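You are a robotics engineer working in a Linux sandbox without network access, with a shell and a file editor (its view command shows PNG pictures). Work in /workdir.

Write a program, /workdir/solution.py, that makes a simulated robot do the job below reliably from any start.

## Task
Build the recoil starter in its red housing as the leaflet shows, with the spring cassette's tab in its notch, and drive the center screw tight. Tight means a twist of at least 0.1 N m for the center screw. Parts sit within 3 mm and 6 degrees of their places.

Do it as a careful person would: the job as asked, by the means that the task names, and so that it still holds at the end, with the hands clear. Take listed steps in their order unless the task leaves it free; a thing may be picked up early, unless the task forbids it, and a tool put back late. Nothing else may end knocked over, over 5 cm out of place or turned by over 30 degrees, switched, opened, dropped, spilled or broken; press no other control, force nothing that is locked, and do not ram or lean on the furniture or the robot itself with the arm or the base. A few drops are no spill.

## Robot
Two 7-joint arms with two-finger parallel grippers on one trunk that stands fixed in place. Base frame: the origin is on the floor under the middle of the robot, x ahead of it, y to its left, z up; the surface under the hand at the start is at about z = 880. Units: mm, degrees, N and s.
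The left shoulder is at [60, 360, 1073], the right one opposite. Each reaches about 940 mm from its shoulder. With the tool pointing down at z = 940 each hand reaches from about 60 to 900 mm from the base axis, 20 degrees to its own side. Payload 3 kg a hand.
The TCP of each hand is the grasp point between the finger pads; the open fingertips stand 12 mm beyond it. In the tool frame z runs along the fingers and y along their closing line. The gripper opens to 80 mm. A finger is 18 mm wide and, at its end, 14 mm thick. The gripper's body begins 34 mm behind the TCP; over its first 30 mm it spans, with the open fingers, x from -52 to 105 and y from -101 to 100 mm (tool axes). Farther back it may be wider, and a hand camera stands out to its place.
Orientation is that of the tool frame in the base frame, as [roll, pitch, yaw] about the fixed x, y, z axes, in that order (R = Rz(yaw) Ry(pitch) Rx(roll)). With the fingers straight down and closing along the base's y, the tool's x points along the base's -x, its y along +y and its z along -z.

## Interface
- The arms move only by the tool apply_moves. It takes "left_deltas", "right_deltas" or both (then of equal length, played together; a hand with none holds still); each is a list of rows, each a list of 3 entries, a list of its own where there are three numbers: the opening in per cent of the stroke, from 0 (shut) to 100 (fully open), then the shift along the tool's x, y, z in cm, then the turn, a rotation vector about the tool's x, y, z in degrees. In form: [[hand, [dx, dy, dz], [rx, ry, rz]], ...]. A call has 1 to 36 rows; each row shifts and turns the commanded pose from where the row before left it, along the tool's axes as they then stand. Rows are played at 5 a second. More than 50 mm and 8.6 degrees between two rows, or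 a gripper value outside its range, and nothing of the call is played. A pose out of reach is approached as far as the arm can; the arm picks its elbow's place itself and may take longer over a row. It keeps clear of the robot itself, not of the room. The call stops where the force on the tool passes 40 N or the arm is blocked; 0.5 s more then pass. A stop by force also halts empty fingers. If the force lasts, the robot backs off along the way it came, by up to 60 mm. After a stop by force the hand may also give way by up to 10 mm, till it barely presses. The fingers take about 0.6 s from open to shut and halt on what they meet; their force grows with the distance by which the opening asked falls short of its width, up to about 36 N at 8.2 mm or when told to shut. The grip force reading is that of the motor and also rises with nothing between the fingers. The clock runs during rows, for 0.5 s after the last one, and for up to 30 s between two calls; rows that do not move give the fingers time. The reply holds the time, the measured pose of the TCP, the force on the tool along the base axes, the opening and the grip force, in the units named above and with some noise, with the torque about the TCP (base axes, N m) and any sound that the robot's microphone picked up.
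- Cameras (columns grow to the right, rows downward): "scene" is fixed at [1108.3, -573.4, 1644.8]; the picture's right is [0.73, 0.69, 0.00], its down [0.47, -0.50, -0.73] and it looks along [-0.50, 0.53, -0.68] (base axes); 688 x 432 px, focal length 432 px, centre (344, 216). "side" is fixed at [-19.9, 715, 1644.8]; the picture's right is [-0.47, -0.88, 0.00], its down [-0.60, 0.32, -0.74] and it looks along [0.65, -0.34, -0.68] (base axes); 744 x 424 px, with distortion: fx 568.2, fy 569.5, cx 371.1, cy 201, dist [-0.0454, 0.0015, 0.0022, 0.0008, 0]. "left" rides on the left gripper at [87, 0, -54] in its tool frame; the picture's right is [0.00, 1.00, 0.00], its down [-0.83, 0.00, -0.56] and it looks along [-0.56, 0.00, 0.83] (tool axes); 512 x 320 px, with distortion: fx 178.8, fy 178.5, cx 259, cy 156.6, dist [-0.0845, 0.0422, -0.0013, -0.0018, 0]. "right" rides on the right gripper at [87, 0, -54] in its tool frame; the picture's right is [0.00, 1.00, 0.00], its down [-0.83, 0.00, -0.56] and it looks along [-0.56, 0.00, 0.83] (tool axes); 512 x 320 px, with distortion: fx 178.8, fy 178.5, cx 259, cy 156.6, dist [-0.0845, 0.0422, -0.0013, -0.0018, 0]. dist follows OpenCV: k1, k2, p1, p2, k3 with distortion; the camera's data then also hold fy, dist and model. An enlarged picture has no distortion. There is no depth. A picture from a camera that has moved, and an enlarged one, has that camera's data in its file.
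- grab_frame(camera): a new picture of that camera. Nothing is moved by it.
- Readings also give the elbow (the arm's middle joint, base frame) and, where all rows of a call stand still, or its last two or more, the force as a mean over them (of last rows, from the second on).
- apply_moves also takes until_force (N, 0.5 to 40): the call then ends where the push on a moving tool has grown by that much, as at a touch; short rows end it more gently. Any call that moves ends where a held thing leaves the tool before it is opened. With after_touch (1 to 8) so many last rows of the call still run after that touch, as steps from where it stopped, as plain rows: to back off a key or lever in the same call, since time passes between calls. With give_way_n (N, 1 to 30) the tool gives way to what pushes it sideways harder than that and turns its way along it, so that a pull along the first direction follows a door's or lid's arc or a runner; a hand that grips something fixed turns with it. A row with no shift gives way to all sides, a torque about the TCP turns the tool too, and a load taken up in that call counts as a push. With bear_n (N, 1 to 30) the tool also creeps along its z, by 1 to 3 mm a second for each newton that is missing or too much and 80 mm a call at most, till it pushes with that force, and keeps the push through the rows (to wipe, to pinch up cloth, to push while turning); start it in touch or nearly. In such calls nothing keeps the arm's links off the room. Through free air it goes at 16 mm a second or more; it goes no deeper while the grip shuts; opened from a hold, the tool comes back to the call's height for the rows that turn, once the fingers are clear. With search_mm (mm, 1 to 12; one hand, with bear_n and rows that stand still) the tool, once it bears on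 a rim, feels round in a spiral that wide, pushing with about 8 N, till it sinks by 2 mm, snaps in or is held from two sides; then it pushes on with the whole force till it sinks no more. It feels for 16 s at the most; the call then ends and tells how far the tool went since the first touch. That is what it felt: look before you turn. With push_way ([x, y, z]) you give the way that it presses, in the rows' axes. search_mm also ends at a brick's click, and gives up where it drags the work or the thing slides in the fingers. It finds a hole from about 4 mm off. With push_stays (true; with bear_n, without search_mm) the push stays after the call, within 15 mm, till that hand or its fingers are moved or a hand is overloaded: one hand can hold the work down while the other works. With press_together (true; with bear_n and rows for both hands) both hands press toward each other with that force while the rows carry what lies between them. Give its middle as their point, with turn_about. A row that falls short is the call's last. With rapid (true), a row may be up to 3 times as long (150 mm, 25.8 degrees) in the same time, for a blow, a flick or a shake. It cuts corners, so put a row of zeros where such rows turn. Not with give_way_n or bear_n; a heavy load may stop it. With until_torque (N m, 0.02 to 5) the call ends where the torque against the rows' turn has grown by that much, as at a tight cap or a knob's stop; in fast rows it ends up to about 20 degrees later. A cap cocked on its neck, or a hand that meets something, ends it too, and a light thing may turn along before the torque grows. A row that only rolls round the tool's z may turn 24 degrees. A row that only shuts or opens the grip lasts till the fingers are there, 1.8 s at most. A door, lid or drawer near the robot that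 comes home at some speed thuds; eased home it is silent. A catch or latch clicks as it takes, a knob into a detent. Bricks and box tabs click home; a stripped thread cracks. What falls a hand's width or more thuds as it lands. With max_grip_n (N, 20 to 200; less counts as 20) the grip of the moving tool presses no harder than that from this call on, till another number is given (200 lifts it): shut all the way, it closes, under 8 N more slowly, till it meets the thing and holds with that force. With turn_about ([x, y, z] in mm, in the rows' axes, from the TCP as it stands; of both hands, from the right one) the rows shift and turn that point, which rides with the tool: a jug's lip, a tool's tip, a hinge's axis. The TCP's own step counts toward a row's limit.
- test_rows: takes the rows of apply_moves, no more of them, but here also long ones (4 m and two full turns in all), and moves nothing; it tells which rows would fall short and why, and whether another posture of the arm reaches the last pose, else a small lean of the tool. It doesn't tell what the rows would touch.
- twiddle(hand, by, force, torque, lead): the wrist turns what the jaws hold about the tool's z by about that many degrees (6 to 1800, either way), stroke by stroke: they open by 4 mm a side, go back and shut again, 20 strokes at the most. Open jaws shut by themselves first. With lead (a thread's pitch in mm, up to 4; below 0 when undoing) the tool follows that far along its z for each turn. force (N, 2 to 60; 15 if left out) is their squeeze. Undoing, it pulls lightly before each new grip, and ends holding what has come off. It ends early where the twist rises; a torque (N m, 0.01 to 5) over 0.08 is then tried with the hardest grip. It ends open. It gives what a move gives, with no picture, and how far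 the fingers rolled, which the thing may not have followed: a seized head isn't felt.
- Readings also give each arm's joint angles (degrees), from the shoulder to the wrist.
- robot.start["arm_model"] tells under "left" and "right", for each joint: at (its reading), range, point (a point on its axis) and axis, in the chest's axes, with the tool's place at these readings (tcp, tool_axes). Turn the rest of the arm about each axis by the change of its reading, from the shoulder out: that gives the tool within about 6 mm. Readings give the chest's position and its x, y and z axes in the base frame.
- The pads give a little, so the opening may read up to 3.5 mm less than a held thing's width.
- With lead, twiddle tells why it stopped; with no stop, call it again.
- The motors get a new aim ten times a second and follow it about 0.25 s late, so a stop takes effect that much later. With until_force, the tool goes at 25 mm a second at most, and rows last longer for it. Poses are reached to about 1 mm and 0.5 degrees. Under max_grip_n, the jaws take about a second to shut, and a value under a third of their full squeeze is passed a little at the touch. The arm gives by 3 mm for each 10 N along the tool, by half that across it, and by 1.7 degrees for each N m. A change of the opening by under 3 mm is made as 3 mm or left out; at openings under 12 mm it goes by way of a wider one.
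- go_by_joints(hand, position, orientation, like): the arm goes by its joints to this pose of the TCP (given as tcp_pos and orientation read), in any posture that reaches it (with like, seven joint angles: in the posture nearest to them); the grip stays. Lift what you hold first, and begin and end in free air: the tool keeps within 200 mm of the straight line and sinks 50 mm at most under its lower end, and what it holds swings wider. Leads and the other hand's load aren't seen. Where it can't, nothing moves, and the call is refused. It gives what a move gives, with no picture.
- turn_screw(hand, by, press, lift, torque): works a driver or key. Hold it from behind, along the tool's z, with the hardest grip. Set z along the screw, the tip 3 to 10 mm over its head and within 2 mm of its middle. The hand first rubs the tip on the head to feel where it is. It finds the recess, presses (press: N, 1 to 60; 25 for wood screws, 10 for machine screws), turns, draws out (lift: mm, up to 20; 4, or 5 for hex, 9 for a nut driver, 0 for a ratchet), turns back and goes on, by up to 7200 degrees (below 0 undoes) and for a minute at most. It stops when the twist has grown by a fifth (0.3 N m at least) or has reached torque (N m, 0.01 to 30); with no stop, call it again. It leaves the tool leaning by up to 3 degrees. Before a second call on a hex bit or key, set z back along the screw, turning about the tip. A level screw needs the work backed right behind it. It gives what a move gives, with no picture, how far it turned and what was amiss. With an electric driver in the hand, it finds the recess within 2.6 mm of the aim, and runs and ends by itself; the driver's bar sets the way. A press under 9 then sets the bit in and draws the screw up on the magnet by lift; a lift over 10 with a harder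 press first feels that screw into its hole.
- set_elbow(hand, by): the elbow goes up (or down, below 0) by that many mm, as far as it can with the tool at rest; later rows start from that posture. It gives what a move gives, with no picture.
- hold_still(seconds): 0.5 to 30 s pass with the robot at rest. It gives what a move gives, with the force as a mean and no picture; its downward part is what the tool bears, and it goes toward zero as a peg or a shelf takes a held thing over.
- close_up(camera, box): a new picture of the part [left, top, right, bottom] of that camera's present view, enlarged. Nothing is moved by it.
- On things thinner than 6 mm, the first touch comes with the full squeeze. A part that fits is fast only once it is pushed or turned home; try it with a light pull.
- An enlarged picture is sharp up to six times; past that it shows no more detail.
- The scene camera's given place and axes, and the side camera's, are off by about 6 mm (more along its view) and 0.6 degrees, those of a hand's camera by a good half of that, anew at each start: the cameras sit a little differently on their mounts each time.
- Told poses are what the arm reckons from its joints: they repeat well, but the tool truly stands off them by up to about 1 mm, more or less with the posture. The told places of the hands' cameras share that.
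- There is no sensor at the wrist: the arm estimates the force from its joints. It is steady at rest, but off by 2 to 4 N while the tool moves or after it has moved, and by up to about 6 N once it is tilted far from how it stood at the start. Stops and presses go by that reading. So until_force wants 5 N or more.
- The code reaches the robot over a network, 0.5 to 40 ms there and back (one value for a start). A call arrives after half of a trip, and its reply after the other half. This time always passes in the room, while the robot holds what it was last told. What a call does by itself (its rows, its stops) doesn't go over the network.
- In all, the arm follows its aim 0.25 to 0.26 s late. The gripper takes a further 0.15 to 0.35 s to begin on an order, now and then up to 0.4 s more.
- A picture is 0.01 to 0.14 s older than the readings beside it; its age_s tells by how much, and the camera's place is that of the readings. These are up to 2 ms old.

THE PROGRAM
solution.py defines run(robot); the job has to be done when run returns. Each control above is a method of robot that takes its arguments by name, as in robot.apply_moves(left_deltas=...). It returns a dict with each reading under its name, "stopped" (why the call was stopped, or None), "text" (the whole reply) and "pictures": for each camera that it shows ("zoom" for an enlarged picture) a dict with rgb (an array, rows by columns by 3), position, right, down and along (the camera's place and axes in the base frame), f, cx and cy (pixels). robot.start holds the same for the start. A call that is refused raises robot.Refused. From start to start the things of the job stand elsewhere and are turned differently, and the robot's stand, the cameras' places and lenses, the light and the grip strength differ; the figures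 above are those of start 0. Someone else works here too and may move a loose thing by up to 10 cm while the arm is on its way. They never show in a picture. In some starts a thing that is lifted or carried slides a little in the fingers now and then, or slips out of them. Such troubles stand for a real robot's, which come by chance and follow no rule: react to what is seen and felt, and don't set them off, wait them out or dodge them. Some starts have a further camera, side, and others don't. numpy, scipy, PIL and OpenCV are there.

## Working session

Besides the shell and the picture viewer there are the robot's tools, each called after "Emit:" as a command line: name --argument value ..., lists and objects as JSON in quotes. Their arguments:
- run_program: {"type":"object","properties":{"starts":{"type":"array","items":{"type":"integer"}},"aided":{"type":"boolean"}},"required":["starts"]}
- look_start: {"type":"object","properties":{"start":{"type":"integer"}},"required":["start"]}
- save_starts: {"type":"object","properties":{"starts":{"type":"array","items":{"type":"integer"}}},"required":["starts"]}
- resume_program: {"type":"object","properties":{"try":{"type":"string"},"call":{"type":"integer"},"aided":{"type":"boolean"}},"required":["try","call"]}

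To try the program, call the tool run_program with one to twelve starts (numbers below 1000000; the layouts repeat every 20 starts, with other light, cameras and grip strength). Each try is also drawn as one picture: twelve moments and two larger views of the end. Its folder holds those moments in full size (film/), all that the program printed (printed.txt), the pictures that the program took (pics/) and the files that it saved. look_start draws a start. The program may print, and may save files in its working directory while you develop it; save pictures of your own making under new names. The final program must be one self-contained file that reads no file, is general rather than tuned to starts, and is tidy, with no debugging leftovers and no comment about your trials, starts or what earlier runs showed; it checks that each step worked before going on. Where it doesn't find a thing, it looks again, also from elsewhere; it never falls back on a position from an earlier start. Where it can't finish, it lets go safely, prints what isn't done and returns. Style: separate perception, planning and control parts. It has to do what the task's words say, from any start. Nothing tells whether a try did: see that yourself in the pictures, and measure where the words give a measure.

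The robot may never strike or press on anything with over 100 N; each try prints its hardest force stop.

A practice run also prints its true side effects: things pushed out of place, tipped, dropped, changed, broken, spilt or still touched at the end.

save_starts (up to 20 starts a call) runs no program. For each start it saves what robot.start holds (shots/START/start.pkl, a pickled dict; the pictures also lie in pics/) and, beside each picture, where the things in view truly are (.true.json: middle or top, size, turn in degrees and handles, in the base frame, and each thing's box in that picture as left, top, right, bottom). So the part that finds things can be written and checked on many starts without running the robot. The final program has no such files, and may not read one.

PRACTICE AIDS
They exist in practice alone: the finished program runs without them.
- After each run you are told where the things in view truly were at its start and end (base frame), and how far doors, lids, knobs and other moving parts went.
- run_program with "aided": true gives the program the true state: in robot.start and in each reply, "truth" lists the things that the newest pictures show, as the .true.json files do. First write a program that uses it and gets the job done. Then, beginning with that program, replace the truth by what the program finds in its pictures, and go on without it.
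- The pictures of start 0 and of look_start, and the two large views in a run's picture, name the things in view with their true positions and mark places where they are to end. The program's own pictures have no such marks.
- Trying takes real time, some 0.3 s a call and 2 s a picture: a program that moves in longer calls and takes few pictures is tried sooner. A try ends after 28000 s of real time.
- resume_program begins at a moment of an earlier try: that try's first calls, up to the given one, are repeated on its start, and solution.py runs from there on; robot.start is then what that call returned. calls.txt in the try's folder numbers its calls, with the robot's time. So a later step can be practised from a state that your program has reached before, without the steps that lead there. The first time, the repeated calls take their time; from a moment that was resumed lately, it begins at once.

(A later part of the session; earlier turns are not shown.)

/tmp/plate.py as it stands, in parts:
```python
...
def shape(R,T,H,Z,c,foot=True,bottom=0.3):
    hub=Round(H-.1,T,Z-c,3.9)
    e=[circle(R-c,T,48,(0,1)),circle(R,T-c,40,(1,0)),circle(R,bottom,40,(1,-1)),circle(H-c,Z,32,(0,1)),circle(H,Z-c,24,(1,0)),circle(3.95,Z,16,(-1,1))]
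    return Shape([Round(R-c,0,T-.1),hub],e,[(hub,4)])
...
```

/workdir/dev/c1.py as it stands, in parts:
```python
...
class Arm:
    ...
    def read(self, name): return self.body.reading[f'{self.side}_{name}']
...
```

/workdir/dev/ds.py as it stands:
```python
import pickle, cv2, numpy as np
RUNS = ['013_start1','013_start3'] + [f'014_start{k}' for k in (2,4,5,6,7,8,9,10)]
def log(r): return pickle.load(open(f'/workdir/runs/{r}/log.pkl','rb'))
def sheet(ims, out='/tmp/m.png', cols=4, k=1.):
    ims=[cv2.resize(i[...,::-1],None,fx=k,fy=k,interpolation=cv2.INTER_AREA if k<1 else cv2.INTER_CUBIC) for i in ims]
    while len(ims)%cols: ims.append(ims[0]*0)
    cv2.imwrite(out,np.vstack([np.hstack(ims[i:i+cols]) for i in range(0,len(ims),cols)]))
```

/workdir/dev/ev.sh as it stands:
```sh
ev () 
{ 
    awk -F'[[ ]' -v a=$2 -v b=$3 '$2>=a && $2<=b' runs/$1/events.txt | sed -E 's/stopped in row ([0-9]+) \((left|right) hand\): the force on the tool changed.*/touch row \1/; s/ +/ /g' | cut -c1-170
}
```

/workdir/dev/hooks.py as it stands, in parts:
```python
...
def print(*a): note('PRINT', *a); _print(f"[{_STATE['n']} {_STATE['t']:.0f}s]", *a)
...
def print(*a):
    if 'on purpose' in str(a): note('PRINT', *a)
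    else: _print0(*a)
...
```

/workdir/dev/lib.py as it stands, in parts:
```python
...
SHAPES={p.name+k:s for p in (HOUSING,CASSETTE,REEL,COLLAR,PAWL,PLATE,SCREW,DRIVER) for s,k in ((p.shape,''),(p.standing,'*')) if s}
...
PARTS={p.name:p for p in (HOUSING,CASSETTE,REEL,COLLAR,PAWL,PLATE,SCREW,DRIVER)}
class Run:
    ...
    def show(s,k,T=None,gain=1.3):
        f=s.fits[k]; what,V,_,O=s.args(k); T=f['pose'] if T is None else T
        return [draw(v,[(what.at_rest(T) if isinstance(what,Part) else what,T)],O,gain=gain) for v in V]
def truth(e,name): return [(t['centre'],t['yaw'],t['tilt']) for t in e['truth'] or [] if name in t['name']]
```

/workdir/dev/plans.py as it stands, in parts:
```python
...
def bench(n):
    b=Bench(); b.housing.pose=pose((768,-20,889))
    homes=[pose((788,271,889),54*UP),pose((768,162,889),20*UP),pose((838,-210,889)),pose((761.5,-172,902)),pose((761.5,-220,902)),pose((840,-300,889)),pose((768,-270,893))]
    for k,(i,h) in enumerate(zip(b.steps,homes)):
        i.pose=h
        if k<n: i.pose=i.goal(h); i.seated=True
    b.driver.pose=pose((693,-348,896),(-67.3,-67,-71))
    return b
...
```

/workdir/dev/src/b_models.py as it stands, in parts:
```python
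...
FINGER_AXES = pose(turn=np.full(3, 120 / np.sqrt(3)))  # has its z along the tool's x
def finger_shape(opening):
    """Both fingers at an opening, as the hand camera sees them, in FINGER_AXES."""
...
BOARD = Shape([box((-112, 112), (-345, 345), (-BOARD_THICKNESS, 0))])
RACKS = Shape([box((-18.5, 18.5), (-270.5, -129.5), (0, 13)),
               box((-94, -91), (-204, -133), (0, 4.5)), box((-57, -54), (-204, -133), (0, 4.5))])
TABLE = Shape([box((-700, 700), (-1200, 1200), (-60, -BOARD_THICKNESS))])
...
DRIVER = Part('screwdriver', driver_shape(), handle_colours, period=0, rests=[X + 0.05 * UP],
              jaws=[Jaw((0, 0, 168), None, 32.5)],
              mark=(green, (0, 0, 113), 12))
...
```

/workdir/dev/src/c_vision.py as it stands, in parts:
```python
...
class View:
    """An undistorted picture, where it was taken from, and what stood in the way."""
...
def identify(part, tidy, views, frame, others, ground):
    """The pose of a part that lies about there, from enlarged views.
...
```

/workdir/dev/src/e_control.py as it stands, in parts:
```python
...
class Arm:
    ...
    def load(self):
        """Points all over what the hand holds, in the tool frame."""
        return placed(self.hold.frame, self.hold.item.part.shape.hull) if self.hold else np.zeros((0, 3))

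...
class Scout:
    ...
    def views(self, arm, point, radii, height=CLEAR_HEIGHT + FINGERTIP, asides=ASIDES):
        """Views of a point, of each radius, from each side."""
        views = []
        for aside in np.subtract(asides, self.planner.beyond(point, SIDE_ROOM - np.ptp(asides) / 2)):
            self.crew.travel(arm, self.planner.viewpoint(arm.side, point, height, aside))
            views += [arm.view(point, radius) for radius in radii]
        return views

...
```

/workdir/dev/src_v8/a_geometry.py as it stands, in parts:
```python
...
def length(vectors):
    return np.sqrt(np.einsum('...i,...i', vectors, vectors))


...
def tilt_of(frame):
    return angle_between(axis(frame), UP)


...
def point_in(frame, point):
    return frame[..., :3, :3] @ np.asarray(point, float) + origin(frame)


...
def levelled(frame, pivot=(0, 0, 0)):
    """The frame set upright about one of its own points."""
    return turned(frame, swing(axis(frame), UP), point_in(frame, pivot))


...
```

```bash
cd /workdir; . dev/ev.sh; grep -B7 -A2 "limit at 40" runs/054_start125/events.txt | sed -E 's/ +/ /g' | cut -c1-200; for r in runs/048_start4[5-9] runs/054_start12[4578]; do grep -B1 "TAKEN screwdriver" $r/events.txt | grep grip | awk '{printf "%s ", $4}'; done; echo; grep -E "PRINT|DROPPED|TAKEN|INSERTED|NUDGE|REMOVAL|HOMING|follow_board" runs/054_start129/events.txt | sed -E 's/ +/ /g' | cut -c1-170 | head -60
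```

```text
[401 592s] settled [ 0.2 -0.2 0. ] [-0. 0.2 0. ]
[404 598s] grip 5.8 19.8
[405 599s] TAKEN pawl right [ 21. 53. -4. 59. 4. 69. -76.] tilt 179.0
[413 615s] #81 track pawl close_on sup 0.92 [542.3, 0.4, 1025.4, -45.1, -97.2, -96.2] d [-1. 0.1 1.7 0. 0.5 0.9] 0.1s
[419 621s] settled [0.2 0.1 0. ] [ 0.2 -0. 0. ]
[422 626s] grip 29.2 18.9
[425 632s] PASSED left 29.2
[431 644s] ! apply_moves ['stopped in row 1 (left hand): the force on the tool passed its limit at 40 N (the readings are from after the stop); the commanded']
[433 645s] DROPPED pawl [([760.0, -110.0, 894.0], 7.0, 90), ([772.0, -220.0, 902.0], -90.0, 0)]
[433 645s] PRINT Trying again: (dropped on purpose).
32.9 33.2 33.0 32.8 33.0 32.9 32.8 29.6 28.9 32.9 32.4 33.1 33.2 32.9 33.1 33.1 32.8 
[84 122s] TAKEN spring cassette left [10. 40. -2. 82. -4. 55. 65.] tilt 1.0
[89 128s] DROPPED spring cassette [([759.0, -3.0, 923.0], -20.0, 90)]
[89 128s] PRINT Trying again: (dropped on purpose).
[96 140s] #12 track rim follow_board sup 0.91 [768.6, -20.2, 888.8, 0.0, -0.0, 0.1] d [ 0.5 -0.4 0.2 -0. 0. -0. ] 0.2s
[315 730s] HOMING spring cassette ('left', 56, [0.1, -0.0, 16.5, 20.9, 158.8, -3.7], 'cost', 25.9, 'goal', [788.3, 271.4, 890.1, -0.2, -0.5, 54.4], 'twist', np.float64(52
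[318 744s] PRINT Trying again: the spring cassette is no longer where it was.
[326 755s] #52 track rim follow_board sup 0.87 [768.5, -19.5, 889.2, 0.1, -0.1, 0.1] d [ 0.2 0.8 0.5 0. -0. -0.6] 0.2s
[509 1253s] PRINT Trying again: the spring cassette is nowhere to be seen.
[516 1268s] #85 track rim follow_board sup 0.88 [768.5, -20.2, 888.5, 0.0, -0.1, 0.1] d [ 0.6 0. -0.1 -0. 0. 0.2] 0.2s
[696 1759s] PRINT Trying again: the spring cassette is no longer where it was.
[705 1774s] #117 track rim follow_board sup 0.88 [768.3, -19.9, 889.0, 0.0, -0.0, 0.2] d [ 0.3 0.5 0.3 0. 0. -0.8] 0.2s
[874 2229s] PRINT Trying again: the spring cassette is nowhere to be seen.
[881 2246s] #147 track rim follow_board sup 0.92 [768.3, -20.0, 888.7, 0.1, -0.1, 0.1] d [-0.1 0. 0. 0. -0. -0.8] 0.2s
[1049 2686s] PRINT Trying again: the spring cassette is nowhere to be seen.
[1056 2701s] #177 track rim follow_board sup 0.87 [768.6, -20.0, 889.0, 0.0, -0.1, 0.1] d [-0.1 -0.2 0.3 0. -0. -0.4] 0.2s
[1263 3245s] TAKEN spring cassette right [ 42. 40. -18. 90. 36. 29. -68.] tilt 86.0
[1351 3364s] PRINT Trying again: the spring cassette does not go in.
[1363 3381s] #227 track rim follow_board sup 0.86 [767.1, -11.3, 888.9, 0.1, 0.1, 0.2] d [ 0.1 0.6 -0. 0. -0. -0.5] 0.2s
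[1386 3421s] TAKEN spring cassette right [25. 48. 4. 67. -8. 67. 33.] tilt 5.0
[1403 3447s] PRINT Trying again: the right hand met something.
[1422 3469s] #235 track rim follow_board sup 0.85 [767.3, -13.0, 888.4, 0.1, -0.1, 0.1] d [ 0.1 -0.1 -0.8 -0. -0. -0.7] 0.2s
[1443 3498s] TAKEN spring cassette right [ 37. 44. -13. 77. 9. 56. 20.] tilt 5.0
[1452 3514s] INSERTED spring cassette [-0.5 -0.2 1.1] [0.8, 0.0, -0.1]
[1482 3552s] TAKEN rope reel left [11. 38. 6. 85. -7. 53. 25.] tilt 0.0
[1487 3557s] DROPPED rope reel [([764.0, 17.0, 948.0], -86.0, 14)]
[1487 3557s] PRINT Trying again: (dropped on purpose).
[1494 3567s] #249 track rim follow_board sup 0.65 [766.6, -12.9, 888.8, -0.1, 0.1, 0.3] d [ 0.4 -0. -0.1 -0. -0. -0.6] 0.2s
[1520 3608s] TAKEN rope reel left [15. 42. 13. 74. 2. 53. 30.] tilt 15.0
[1528 3620s] INSERTED rope reel [-0.3 0.3 0.9] [0.6, -1.5, -0.6]
[1561 3666s] TAKEN friction collar right [ 18. 60. -14. 48. 13. 74. 7.] tilt 0.0
[1566 3672s] DROPPED friction collar [([774.0, 1.0, 937.0], -29.0, 90)]
[1566 3672s] PRINT Trying again: (dropped on purpose).
[1572 3677s] #266 track rim follow_board sup 0.87 [766.8, -12.7, 889.0, 0.0, 0.0, 0.2] d [-0.3 0.5 0. -0. -0. -0.5] 0.2s
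[1604 3728s] TAKEN friction collar right [ 38. 53. -17. 56. 6. 67. 55.] tilt 90.0
[1634 3772s] INSERTED friction collar [-0.4 -0.1 -0.4] [2.1, -2.1, 1.7]
[1669 3816s] TAKEN pawl right [ 23. 43. -11. 76. 8. 62. 111.] tilt 0.0
[1674 3823s] DROPPED pawl [([758.0, -101.0, 893.0], 18.0, 90), ([771.0, -212.0, 902.0], -89.0, 0)]
[1674 3823s] PRINT Trying again: (dropped on purpose).
[1680 3829s] #288 track rim follow_board sup 0.89 [766.6, -12.6, 889.0, -0.1, -0.1, 0.1] d [ 0.4 -0.2 -0.4 0. 0. 0.1] 0.2s
[1702 3852s] REMOVAL pawl ('right', np.float64(33.0), [10.0, -11.6, -2.6, -67.0, 71.5, 69.2], 'cost', 37.7, 'goal', [537.3, 9.8, 885.1, -76.4, 56.7, -56.7], 'twist', np.f
[1712 3874s] TAKEN pawl right [ 5. 48. 22. 72. -17. 64. -77.] tilt 90.0
[1728 3905s] PRINT Trying again: the pawl is no longer where it was.
[1736 3916s] #300 track rim follow_board sup 0.87 [766.4, -12.3, 888.9, -0.1, -0.1, 0.2] d [ 0.1 0.3 -0.5 0.1 0. 0.2] 0.2s
[1775 3971s] TAKEN pawl left [ 64. 24. -22. 112. 8. 48. 54.] tilt 89.0
[1800 4010s] DROPPED pawl [([749.0, -70.0, 899.0], 72.0, 45), ([771.0, -212.0, 902.0], -89.0, 0)]
[1800 4010s] PRINT Trying again: (dropped on purpose).
[1806 4016s] #312 track rim follow_board sup 0.88 [766.5, -12.5, 888.7, -0.0, -0.1, 0.1] d [-0.3 0.5 -0.7 0.1 -0. 0.1] 0.2s
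[1858 4130s] PRINT Trying again: the pawl has fallen in beside the reel.
[1864 4143s] #326 track rim follow_board sup 0.88 [766.5, -12.5, 888.9, -0.1, -0.1, 0.2] d [ 0.7 -0.4 -0.5 0.1 -0. 0.3] 0.2s
[1882 4160s] HOMING friction collar ('right', 22.9, [0.0, 0.0, 14.5, 155.9, -90.0, 0.0], 'cost', 3.6, 'goal', [837.0, -202.5, 889.1, -0.2, 0.1, -120.0], 'twist', np.float
[1892 4176s] TAKEN friction collar right [ 36. 58. -21. 48. 18. 77. -72.] tilt 0.0
[1909 4197s] HOMING rope reel ('left', 57.8, [0.7, -0.2, 28.5, -177.6, 23.4, 7.8], 'cost', 3.3, 'goal', [767.1, 169.9, 889.1, 0.1, -0.0, -158.9], 'twist', np.float64(22.0
[1921 4219s] TAKEN rope reel left [25. 53. 5. 57. -6. 65. 14.] tilt 1.0
[2004 4403s] PRINT Trying again: the pawl is nowhere to be seen.
[2011 4411s] #351 track rim follow_board sup 0.87 [766.6, -12.2, 889.1, -0.0, -0.1, 0.3] d [ 0.3 0.8 -0.2 0.1 0. 0.2] 0.2s
[2082 4563s] PRINT Trying again: the pawl is nowhere to be seen.
[2089 4571s] #364 track rim follow_board sup 0.87 [766.9, -12.4, 888.9, -0.0, -0.1, 0.2] d [-0. 0.9 -0.4 0.1 0. -0.3] 0.2s
[2158 4726s] PRINT Trying again: the pawl is nowhere to be seen.
[2166 4736s] #376 track rim follow_board sup 0.87 [766.7, -12.6, 888.9, -0.1, -0.1, 0.1] d [ 0.5 0.1 -0.4 0.1 0. -0.1] 0.2s
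[2229 4865s] PRINT STOPPED too much went wrong, and now the pawl is nowhere to be seen
```

```bash
cd /workdir; cat > /tmp/t.py <<'EOF'
__name__='x'
exec(open('/workdir/dev/lib.py').read())
ims=[]
for name,part,key,lo,hi in (('054_start129','spring cassette','cassette',89,1263),('054_start129','pawl','pawl',1921,2229),('054_start126','rope reel','reel',164,310),('051_start121','spring cassette','cassette',60,700)):
    R=Run(name); n=0
    for k,f in enumerate(R.fits):
        if f['kind']=='identify' and f['name']==part and lo<R.views[f['views'][0]]['n']<hi:
            e=R.views[f['views'][0]]; tr=truth(e,key)
            g=point_in(f['frame'],PARTS[part].shape.middle); m=point_in(f['pose'],PARTS[part].shape.middle)
            near=[t for t in tr if length(np.array(t[0])-g)<50]
            if near:
                print(name,k,e['n'],'sup %.2f'%f['support'],'guess',g.round(),'fit',m.round(),'tilt',tilt_of(f['pose']).round(),near[0])
                if n<1: ims+=R.show(k)
                n+=1
sheet(ims,cols=2)
EOF
OMP_NUM_THREADS=1 python /tmp/t.py | cut -c1-150 | head -50
```

```text
054_start129 16 117 sup 0.18 guess [794.  10. 907.] fit [806.  -7. 894.] tilt 0.0 ([759.0, -3.0, 923.0], -20.0, 90)
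054_start129 20 140 sup 0.27 guess [761. -32. 918.] fit [777.  -3. 919.] tilt 81.0 ([759.0, -3.0, 923.0], -20.0, 90)
054_start129 42 267 sup 0.13 guess [786.  13. 919.] fit [800.  11. 911.] tilt 44.0 ([759.0, -3.0, 923.0], -20.0, 90)
054_start129 45 286 sup 0.26 guess [761. -34. 915.] fit [796.   8. 915.] tilt 38.0 ([759.0, -3.0, 923.0], -20.0, 90)
054_start129 58 357 sup 0.25 guess [788.  10. 908.] fit [767.   5. 919.] tilt 72.0 ([759.0, -3.0, 923.0], -20.0, 90)
054_start129 61 376 sup 0.24 guess [760. -31. 916.] fit [791.   5. 922.] tilt 39.0 ([759.0, -3.0, 923.0], -20.0, 90)
054_start129 89 537 sup 0.19 guess [786.  14. 921.] fit [794.  16. 911.] tilt 44.0 ([759.0, -3.0, 923.0], -20.0, 90)
054_start129 93 562 sup 0.24 guess [759. -25. 924.] fit [784.  -5. 911.] tilt 82.0 ([759.0, -3.0, 923.0], -20.0, 90)
054_start129 108 649 sup 0.17 guess [796.  11. 907.] fit [812.  -9. 907.] tilt 47.0 ([759.0, -3.0, 923.0], -20.0, 90)
054_start129 111 668 sup 0.36 guess [760. -30. 918.] fit [768.  -1. 917.] tilt 82.0 ([759.0, -3.0, 923.0], -20.0, 90)
054_start129 122 732 sup 0.17 guess [793.  12. 908.] fit [802.  -4. 908.] tilt 27.0 ([759.0, -3.0, 923.0], -20.0, 90)
054_start129 125 751 sup 0.24 guess [760. -30. 918.] fit [793.   1. 922.] tilt 39.0 ([759.0, -3.0, 923.0], -20.0, 90)
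054_start129 149 891 sup 0.34 guess [766.   7. 916.] fit [778.  12. 915.] tilt 116.0 ([759.0, -3.0, 923.0], -20.0, 90)
054_start129 152 907 sup 0.16 guess [779.  10. 926.] fit [789.  10. 920.] tilt 45.0 ([759.0, -3.0, 923.0], -20.0, 90)
054_start129 156 932 sup 0.18 guess [762. -37. 911.] fit [775.  -0. 914.] tilt 78.0 ([759.0, -3.0, 923.0], -20.0, 90)
054_start129 181 1077 sup 0.20 guess [789.  10. 907.] fit [778.   6. 912.] tilt 72.0 ([759.0, -3.0, 923.0], -20.0, 90)
054_start129 185 1102 sup 0.19 guess [762. -38. 911.] fit [772. -24. 933.] tilt 41.0 ([759.0, -3.0, 923.0], -20.0, 90)
054_start129 207 1231 sup 0.07 guess [782.  13. 924.] fit [792.  10. 917.] tilt 45.0 ([759.0, -3.0, 923.0], -20.0, 90)
054_start129 210 1250 sup 0.51 guess [756. -15. 931.] fit [760.  -2. 923.] tilt 86.0 ([759.0, -3.0, 923.0], -20.0, 90)
054_start129 341 1939 sup 0.45 guess [753. -67. 878.] fit [753. -68. 895.] tilt 0.0 ([750.0, -69.0, 899.0], 73.0, 46)
054_start129 344 1957 sup 0.40 guess [745. -67. 903.] fit [754. -69. 894.] tilt 0.0 ([750.0, -69.0, 899.0], 73.0, 46)
054_start129 355 2021 sup 0.27 guess [754. -68. 877.] fit [754. -70. 896.] tilt 24.0 ([750.0, -69.0, 899.0], 73.0, 46)
054_start129 358 2039 sup 0.18 guess [744. -65. 906.] fit [759. -71. 892.] tilt 47.0 ([750.0, -69.0, 899.0], 73.0, 46)
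054_start129 368 2099 sup 0.31 guess [754. -68. 874.] fit [755. -71. 894.] tilt 28.0 ([750.0, -69.0, 899.0], 73.0, 46)
054_start129 371 2119 sup 0.39 guess [743. -65. 905.] fit [754. -69. 894.] tilt 0.0 ([750.0, -69.0, 899.0], 73.0, 46)
054_start129 380 2176 sup 0.34 guess [752. -67. 880.] fit [754. -69. 889.] tilt 0.0 ([750.0, -69.0, 899.0], 73.0, 46)
054_start129 383 2194 sup 0.29 guess [743. -62. 910.] fit [744. -66. 905.] tilt 0.0 ([750.0, -69.0, 899.0], 73.0, 46)
054_start126 30 183 sup 0.39 guess [751. -24. 958.] fit [756.  -6. 944.] tilt 44.0 ([756.0, -7.0, 944.0], -64.0, 45)
054_start126 31 191 sup 0.29 guess [757. -14. 928.] fit [761.  10. 905.] tilt 129.0 ([749.0, 0.0, 940.0], -86.0, 40)
054_start126 38 261 sup 0.45 guess [779. 170. 918.] fit [775. 149. 940.] tilt 40.0 ([773.0, 147.0, 945.0], -107.0, 33)
054_start126 40 279 sup 0.41 guess [788. 145. 917.] fit [773. 151. 940.] tilt 40.0 ([774.0, 148.0, 944.0], -105.0, 35)
051_start121 9 64 sup 0.69 guess [785. 268. 894.] fit [785. 268. 894.] tilt 0.0 ([785.0, 268.0, 894.0], -35.0, 0)
051_start121 13 95 sup 0.24 guess [768.   6. 918.] fit [785.  15. 920.] tilt 44.0 ([763.0, -4.0, 922.0], -22.0, 90)
051_start121 14 103 sup 0.29 guess [768.   3. 932.] fit [780.   9. 919.] tilt 65.0 ([763.0, -4.0, 922.0], -22.0, 90)
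051_start121 21 138 sup 0.38 guess [766. -32. 917.] fit [764.   0. 922.] tilt 81.0 ([763.0, -4.0, 922.0], -22.0, 90)
051_start121 50 297 sup 0.31 guess [790.  14. 912.] fit [783.   6. 913.] tilt 70.0 ([763.0, -4.0, 922.0], -22.0, 90)
051_start121 53 316 sup 0.22 guess [767. -38. 910.] fit [797.   7. 912.] tilt 37.0 ([763.0, -4.0, 922.0], -22.0, 90)
051_start121 79 465 sup 0.18 guess [787.  10. 922.] fit [799.  17. 910.] tilt 43.0 ([763.0, -4.0, 922.0], -22.0, 90)
051_start121 83 488 sup 0.23 guess [772. -37. 915.] fit [776. -19. 932.] tilt 57.0 ([763.0, -4.0, 922.0], -22.0, 90)
051_start121 110 643 sup 0.54 guess [773.   1. 914.] fit [762.  -4. 923.] tilt 90.0 ([763.0, -4.0, 922.0], -22.0, 90)
051_start121 112 655 sup 0.28 guess [787.   5. 921.] fit [781.   7. 918.] tilt 67.0 ([763.0, -4.0, 922.0], -22.0, 90)
051_start121 114 664 sup 0.54 guess [762.  -4. 923.] fit [763.  -3. 922.] tilt 88.0 ([763.0, -4.0, 922.0], -22.0, 90)
```

View /tmp/m.png

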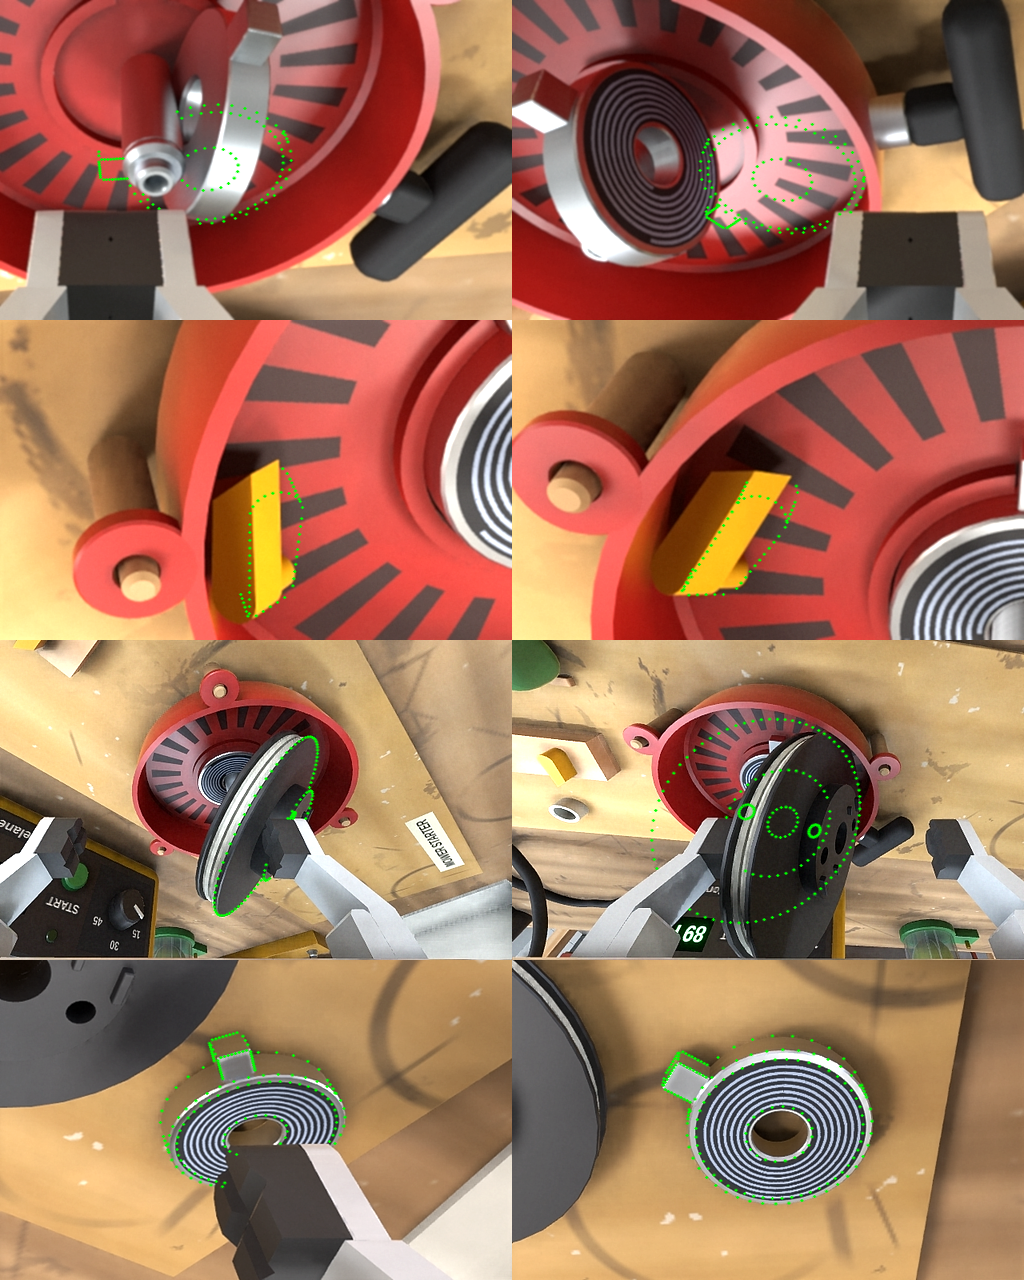

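```bash
cd /workdir; ls runs | awk -F_ '{print $1}' | uniq -c | awk '{printf "%s:%s ", $2,$1}'; echo; cat > dev/mkbench.py <<'EOF'
__name__='x'
exec(open('/workdir/dev/lib.py').read())
KEY={'spring cassette':'cassette','rope reel':'reel','friction collar':'collar','pawl':'pawl','friction plate':'friction plate','center screw':'center screw','screwdriver':'driver'}
cases=[]; negs=[]
for name in sorted(os.listdir('runs')):
    if name<'036' or not os.path.exists(f'runs/{name}/log.pkl'): continue
    try: R=Run(name)
    except Exception as e: continue
    seen={}; nn=0
    for k,f in enumerate(R.fits):
        if f['kind']!='identify' or f['name'] not in KEY: continue
        E=[R.views[i] for i in f['views']]
        if 'survey' in E[0]['tags'] or not E[0]['truth']: continue
        P=PARTS[f['name']]
        tr=[t for e in E for t in truth(e,KEY[f['name']]) if f['name']!='center screw' or True]
        g=point_in(f['frame'],P.shape.middle)
        near=sorted([t for t in tr if length(np.array(t[0])-g)<max(30,P.shape.radius+10)],key=lambda t:length(np.array(t[0])-g))
        H=[T for n,T in f['others'] if n=='housing']
        c=dict(run=name,k=k,name=f['name'],views=[{q:e[q] for q in ('jpg','f','centre','camera','white','opening','tool')} for e in E],frame=f['frame'],others=[(n,T) for n,T in f['others'] if n],housing=H[0] if H else None,old=f['support'])
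        if near:
            t=near[0]; key=(f['name'],tuple(np.round(np.array(t[0])/4)),round(t[2]/10))
            if any(n.rstrip('*')==f['name'] and length(point_in(T,P.shape.middle)-t[0])<8 for n,T in c['others']): continue
            seen[key]=seen.get(key,0)+1
            if seen[key]<=2: cases.append(dict(c,truth=t))
        elif f['support']>0.3 and nn<3 and tr and min(length(np.array(t[0])-g) for t in tr)>70:
            nn+=1; negs.append(dict(c,truth=None))
import collections
print(collections.Counter((c['name'],'flat' if c['truth'][2]<4 else 'odd') for c in cases),len(negs),collections.Counter(c['name'] for c in negs))
pickle.dump(cases+negs,open('/workdir/dev/bench.pkl','wb'))
EOF
OMP_NUM_THREADS=1 python dev/mkbench.py; ls -la dev/bench.pkl
```

```text
002:1 003:1 004:1 005:1 006:1 007:1 008:1 009:1 010:1 011:1 012:1 013:2 014:8 015:2 016:1 017:2 018:6 019:2 020:2 021:4 022:4 023:1 024:1 025:1 026:4 027:4 028:1 029:3 030:1 031:2 032:1 033:6 034:1 035:1 036:1 037:1 038:1 039:1 040:6 041:4 042:1 043:4 044:2 045:2 046:2 047:8 048:12 049:2 050:2 051:6 052:1 053:1 054:6 055:1 
Counter({('pawl', 'odd'): 130, ('spring cassette', 'flat'): 62, ('friction collar', 'flat'): 55, ('pawl', 'flat'): 53, ('rope reel', 'flat'): 52, ('center screw', 'flat'): 42, ('spring cassette', 'odd'): 38, ('center screw', 'odd'): 34, ('friction collar', 'odd'): 32, ('friction plate', 'flat'): 32, ('screwdriver', 'odd'): 30, ('rope reel', 'odd'): 28, ('screwdriver', 'flat'): 19, ('friction plate', 'odd'): 8}) 45 Counter({'pawl': 21, 'spring cassette': 11, 'friction collar': 8, 'center screw': 5})
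-rw-r--r-- 1 agent agent 277416522 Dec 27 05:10 dev/bench.pkl
```

```bash
cd /workdir; cat > dev/runbench.py <<'EOF'
import sys
TAG,FILT=sys.argv[1],sys.argv[2]; PATCH=sys.argv[3:] 
_main=__name__; __name__='x'
exec(open('/workdir/dev/lib.py').read())
for p in PATCH: exec(open(p).read())
import time, multiprocessing as mp
C=pickle.load(open('dev/bench.pkl','rb'))
def mk(e): return View(dict(rgb=cv2.imdecode(e['jpg'],1),f=e['f'],cx=e['centre'][0],cy=e['centre'][1]),e['camera'],e['white'],[(finger_shape(e['opening']),e['tool']@FINGER_AXES)])
def unpack(c):
    G=[(s,levelled(c['housing'])) for s in (BOARD,RACKS,TABLE)] if c['housing'] is not None else []
    return PARTS[c['name']],[mk(e) for e in c['views']],c['frame'],[(SHAPES[n],T) for n,T in c['others']],G
def right(c,T):
    P=PARTS[c['name']]; t=c['truth']
    if t is None: return False
    tilt=tilt_of(T)
    if P is DRIVER: return length(point_in(T,P.shape.middle)-t[0])<8
    return length(point_in(T,P.shape.middle)-t[0])<(4.5 if P.shape.radius<30 else 7) and abs(tilt-t[2])<12
def one(i):
    c=C[i]; P,V,F,O,G=unpack(c); t0=time.process_time(); r=identify(P,False,V,F,O,G)
    return i,r.pose,float(r.support),bool(right(c,r.pose)),time.process_time()-t0
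def sel(i,c):
    name=c['name']; t=c['truth']; odd=t is not None and t[2]>=4; neg=t is None; run=c['run']
    return eval(FILT)
if _main=='__main__' and TAG!='-':
    idx=[i for i,c in enumerate(C) if sel(i,c)]
    sys.modules['x']=sys.modules['__main__']
    with mp.get_context('fork').Pool(2) as pool: res=pool.map(one,idx,1)
    pickle.dump(res,open(f'/tmp/bench_{TAG}.pkl','wb'))
    import collections; T=collections.defaultdict(collections.Counter)
    for i,p,s,ok,dt in res:
        c=C[i]; k=(c['name'],'neg' if c['truth'] is None else 'odd' if c['truth'][2]>=4 else 'flat')
        T[k]['n']+=1; T[k][('right' if ok else 'wrong')+('>.56' if s>.56 else '>.42' if s>.42 else '<')]+=1
    for k in sorted(T): print(k,dict(sorted(T[k].items())))
    print('time',np.mean([r[4] for r in res]))
EOF
time OMP_NUM_THREADS=1 timeout 570 python dev/runbench.py base "odd and name in ('pawl','spring cassette','rope reel')"
```

```text
('pawl', 'odd') {'n': 130, 'right<': 1, 'right>.42': 4, 'right>.56': 112, 'wrong<': 10, 'wrong>.42': 3}
('rope reel', 'odd') {'n': 28, 'right<': 2, 'right>.42': 1, 'right>.56': 23, 'wrong<': 2}
('spring cassette', 'odd') {'n': 38, 'right>.42': 1, 'right>.56': 32, 'wrong<': 5}
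time 3.047143915306124
real	5m5.707s
user	9m39.679s
sys	0m20.583s
```

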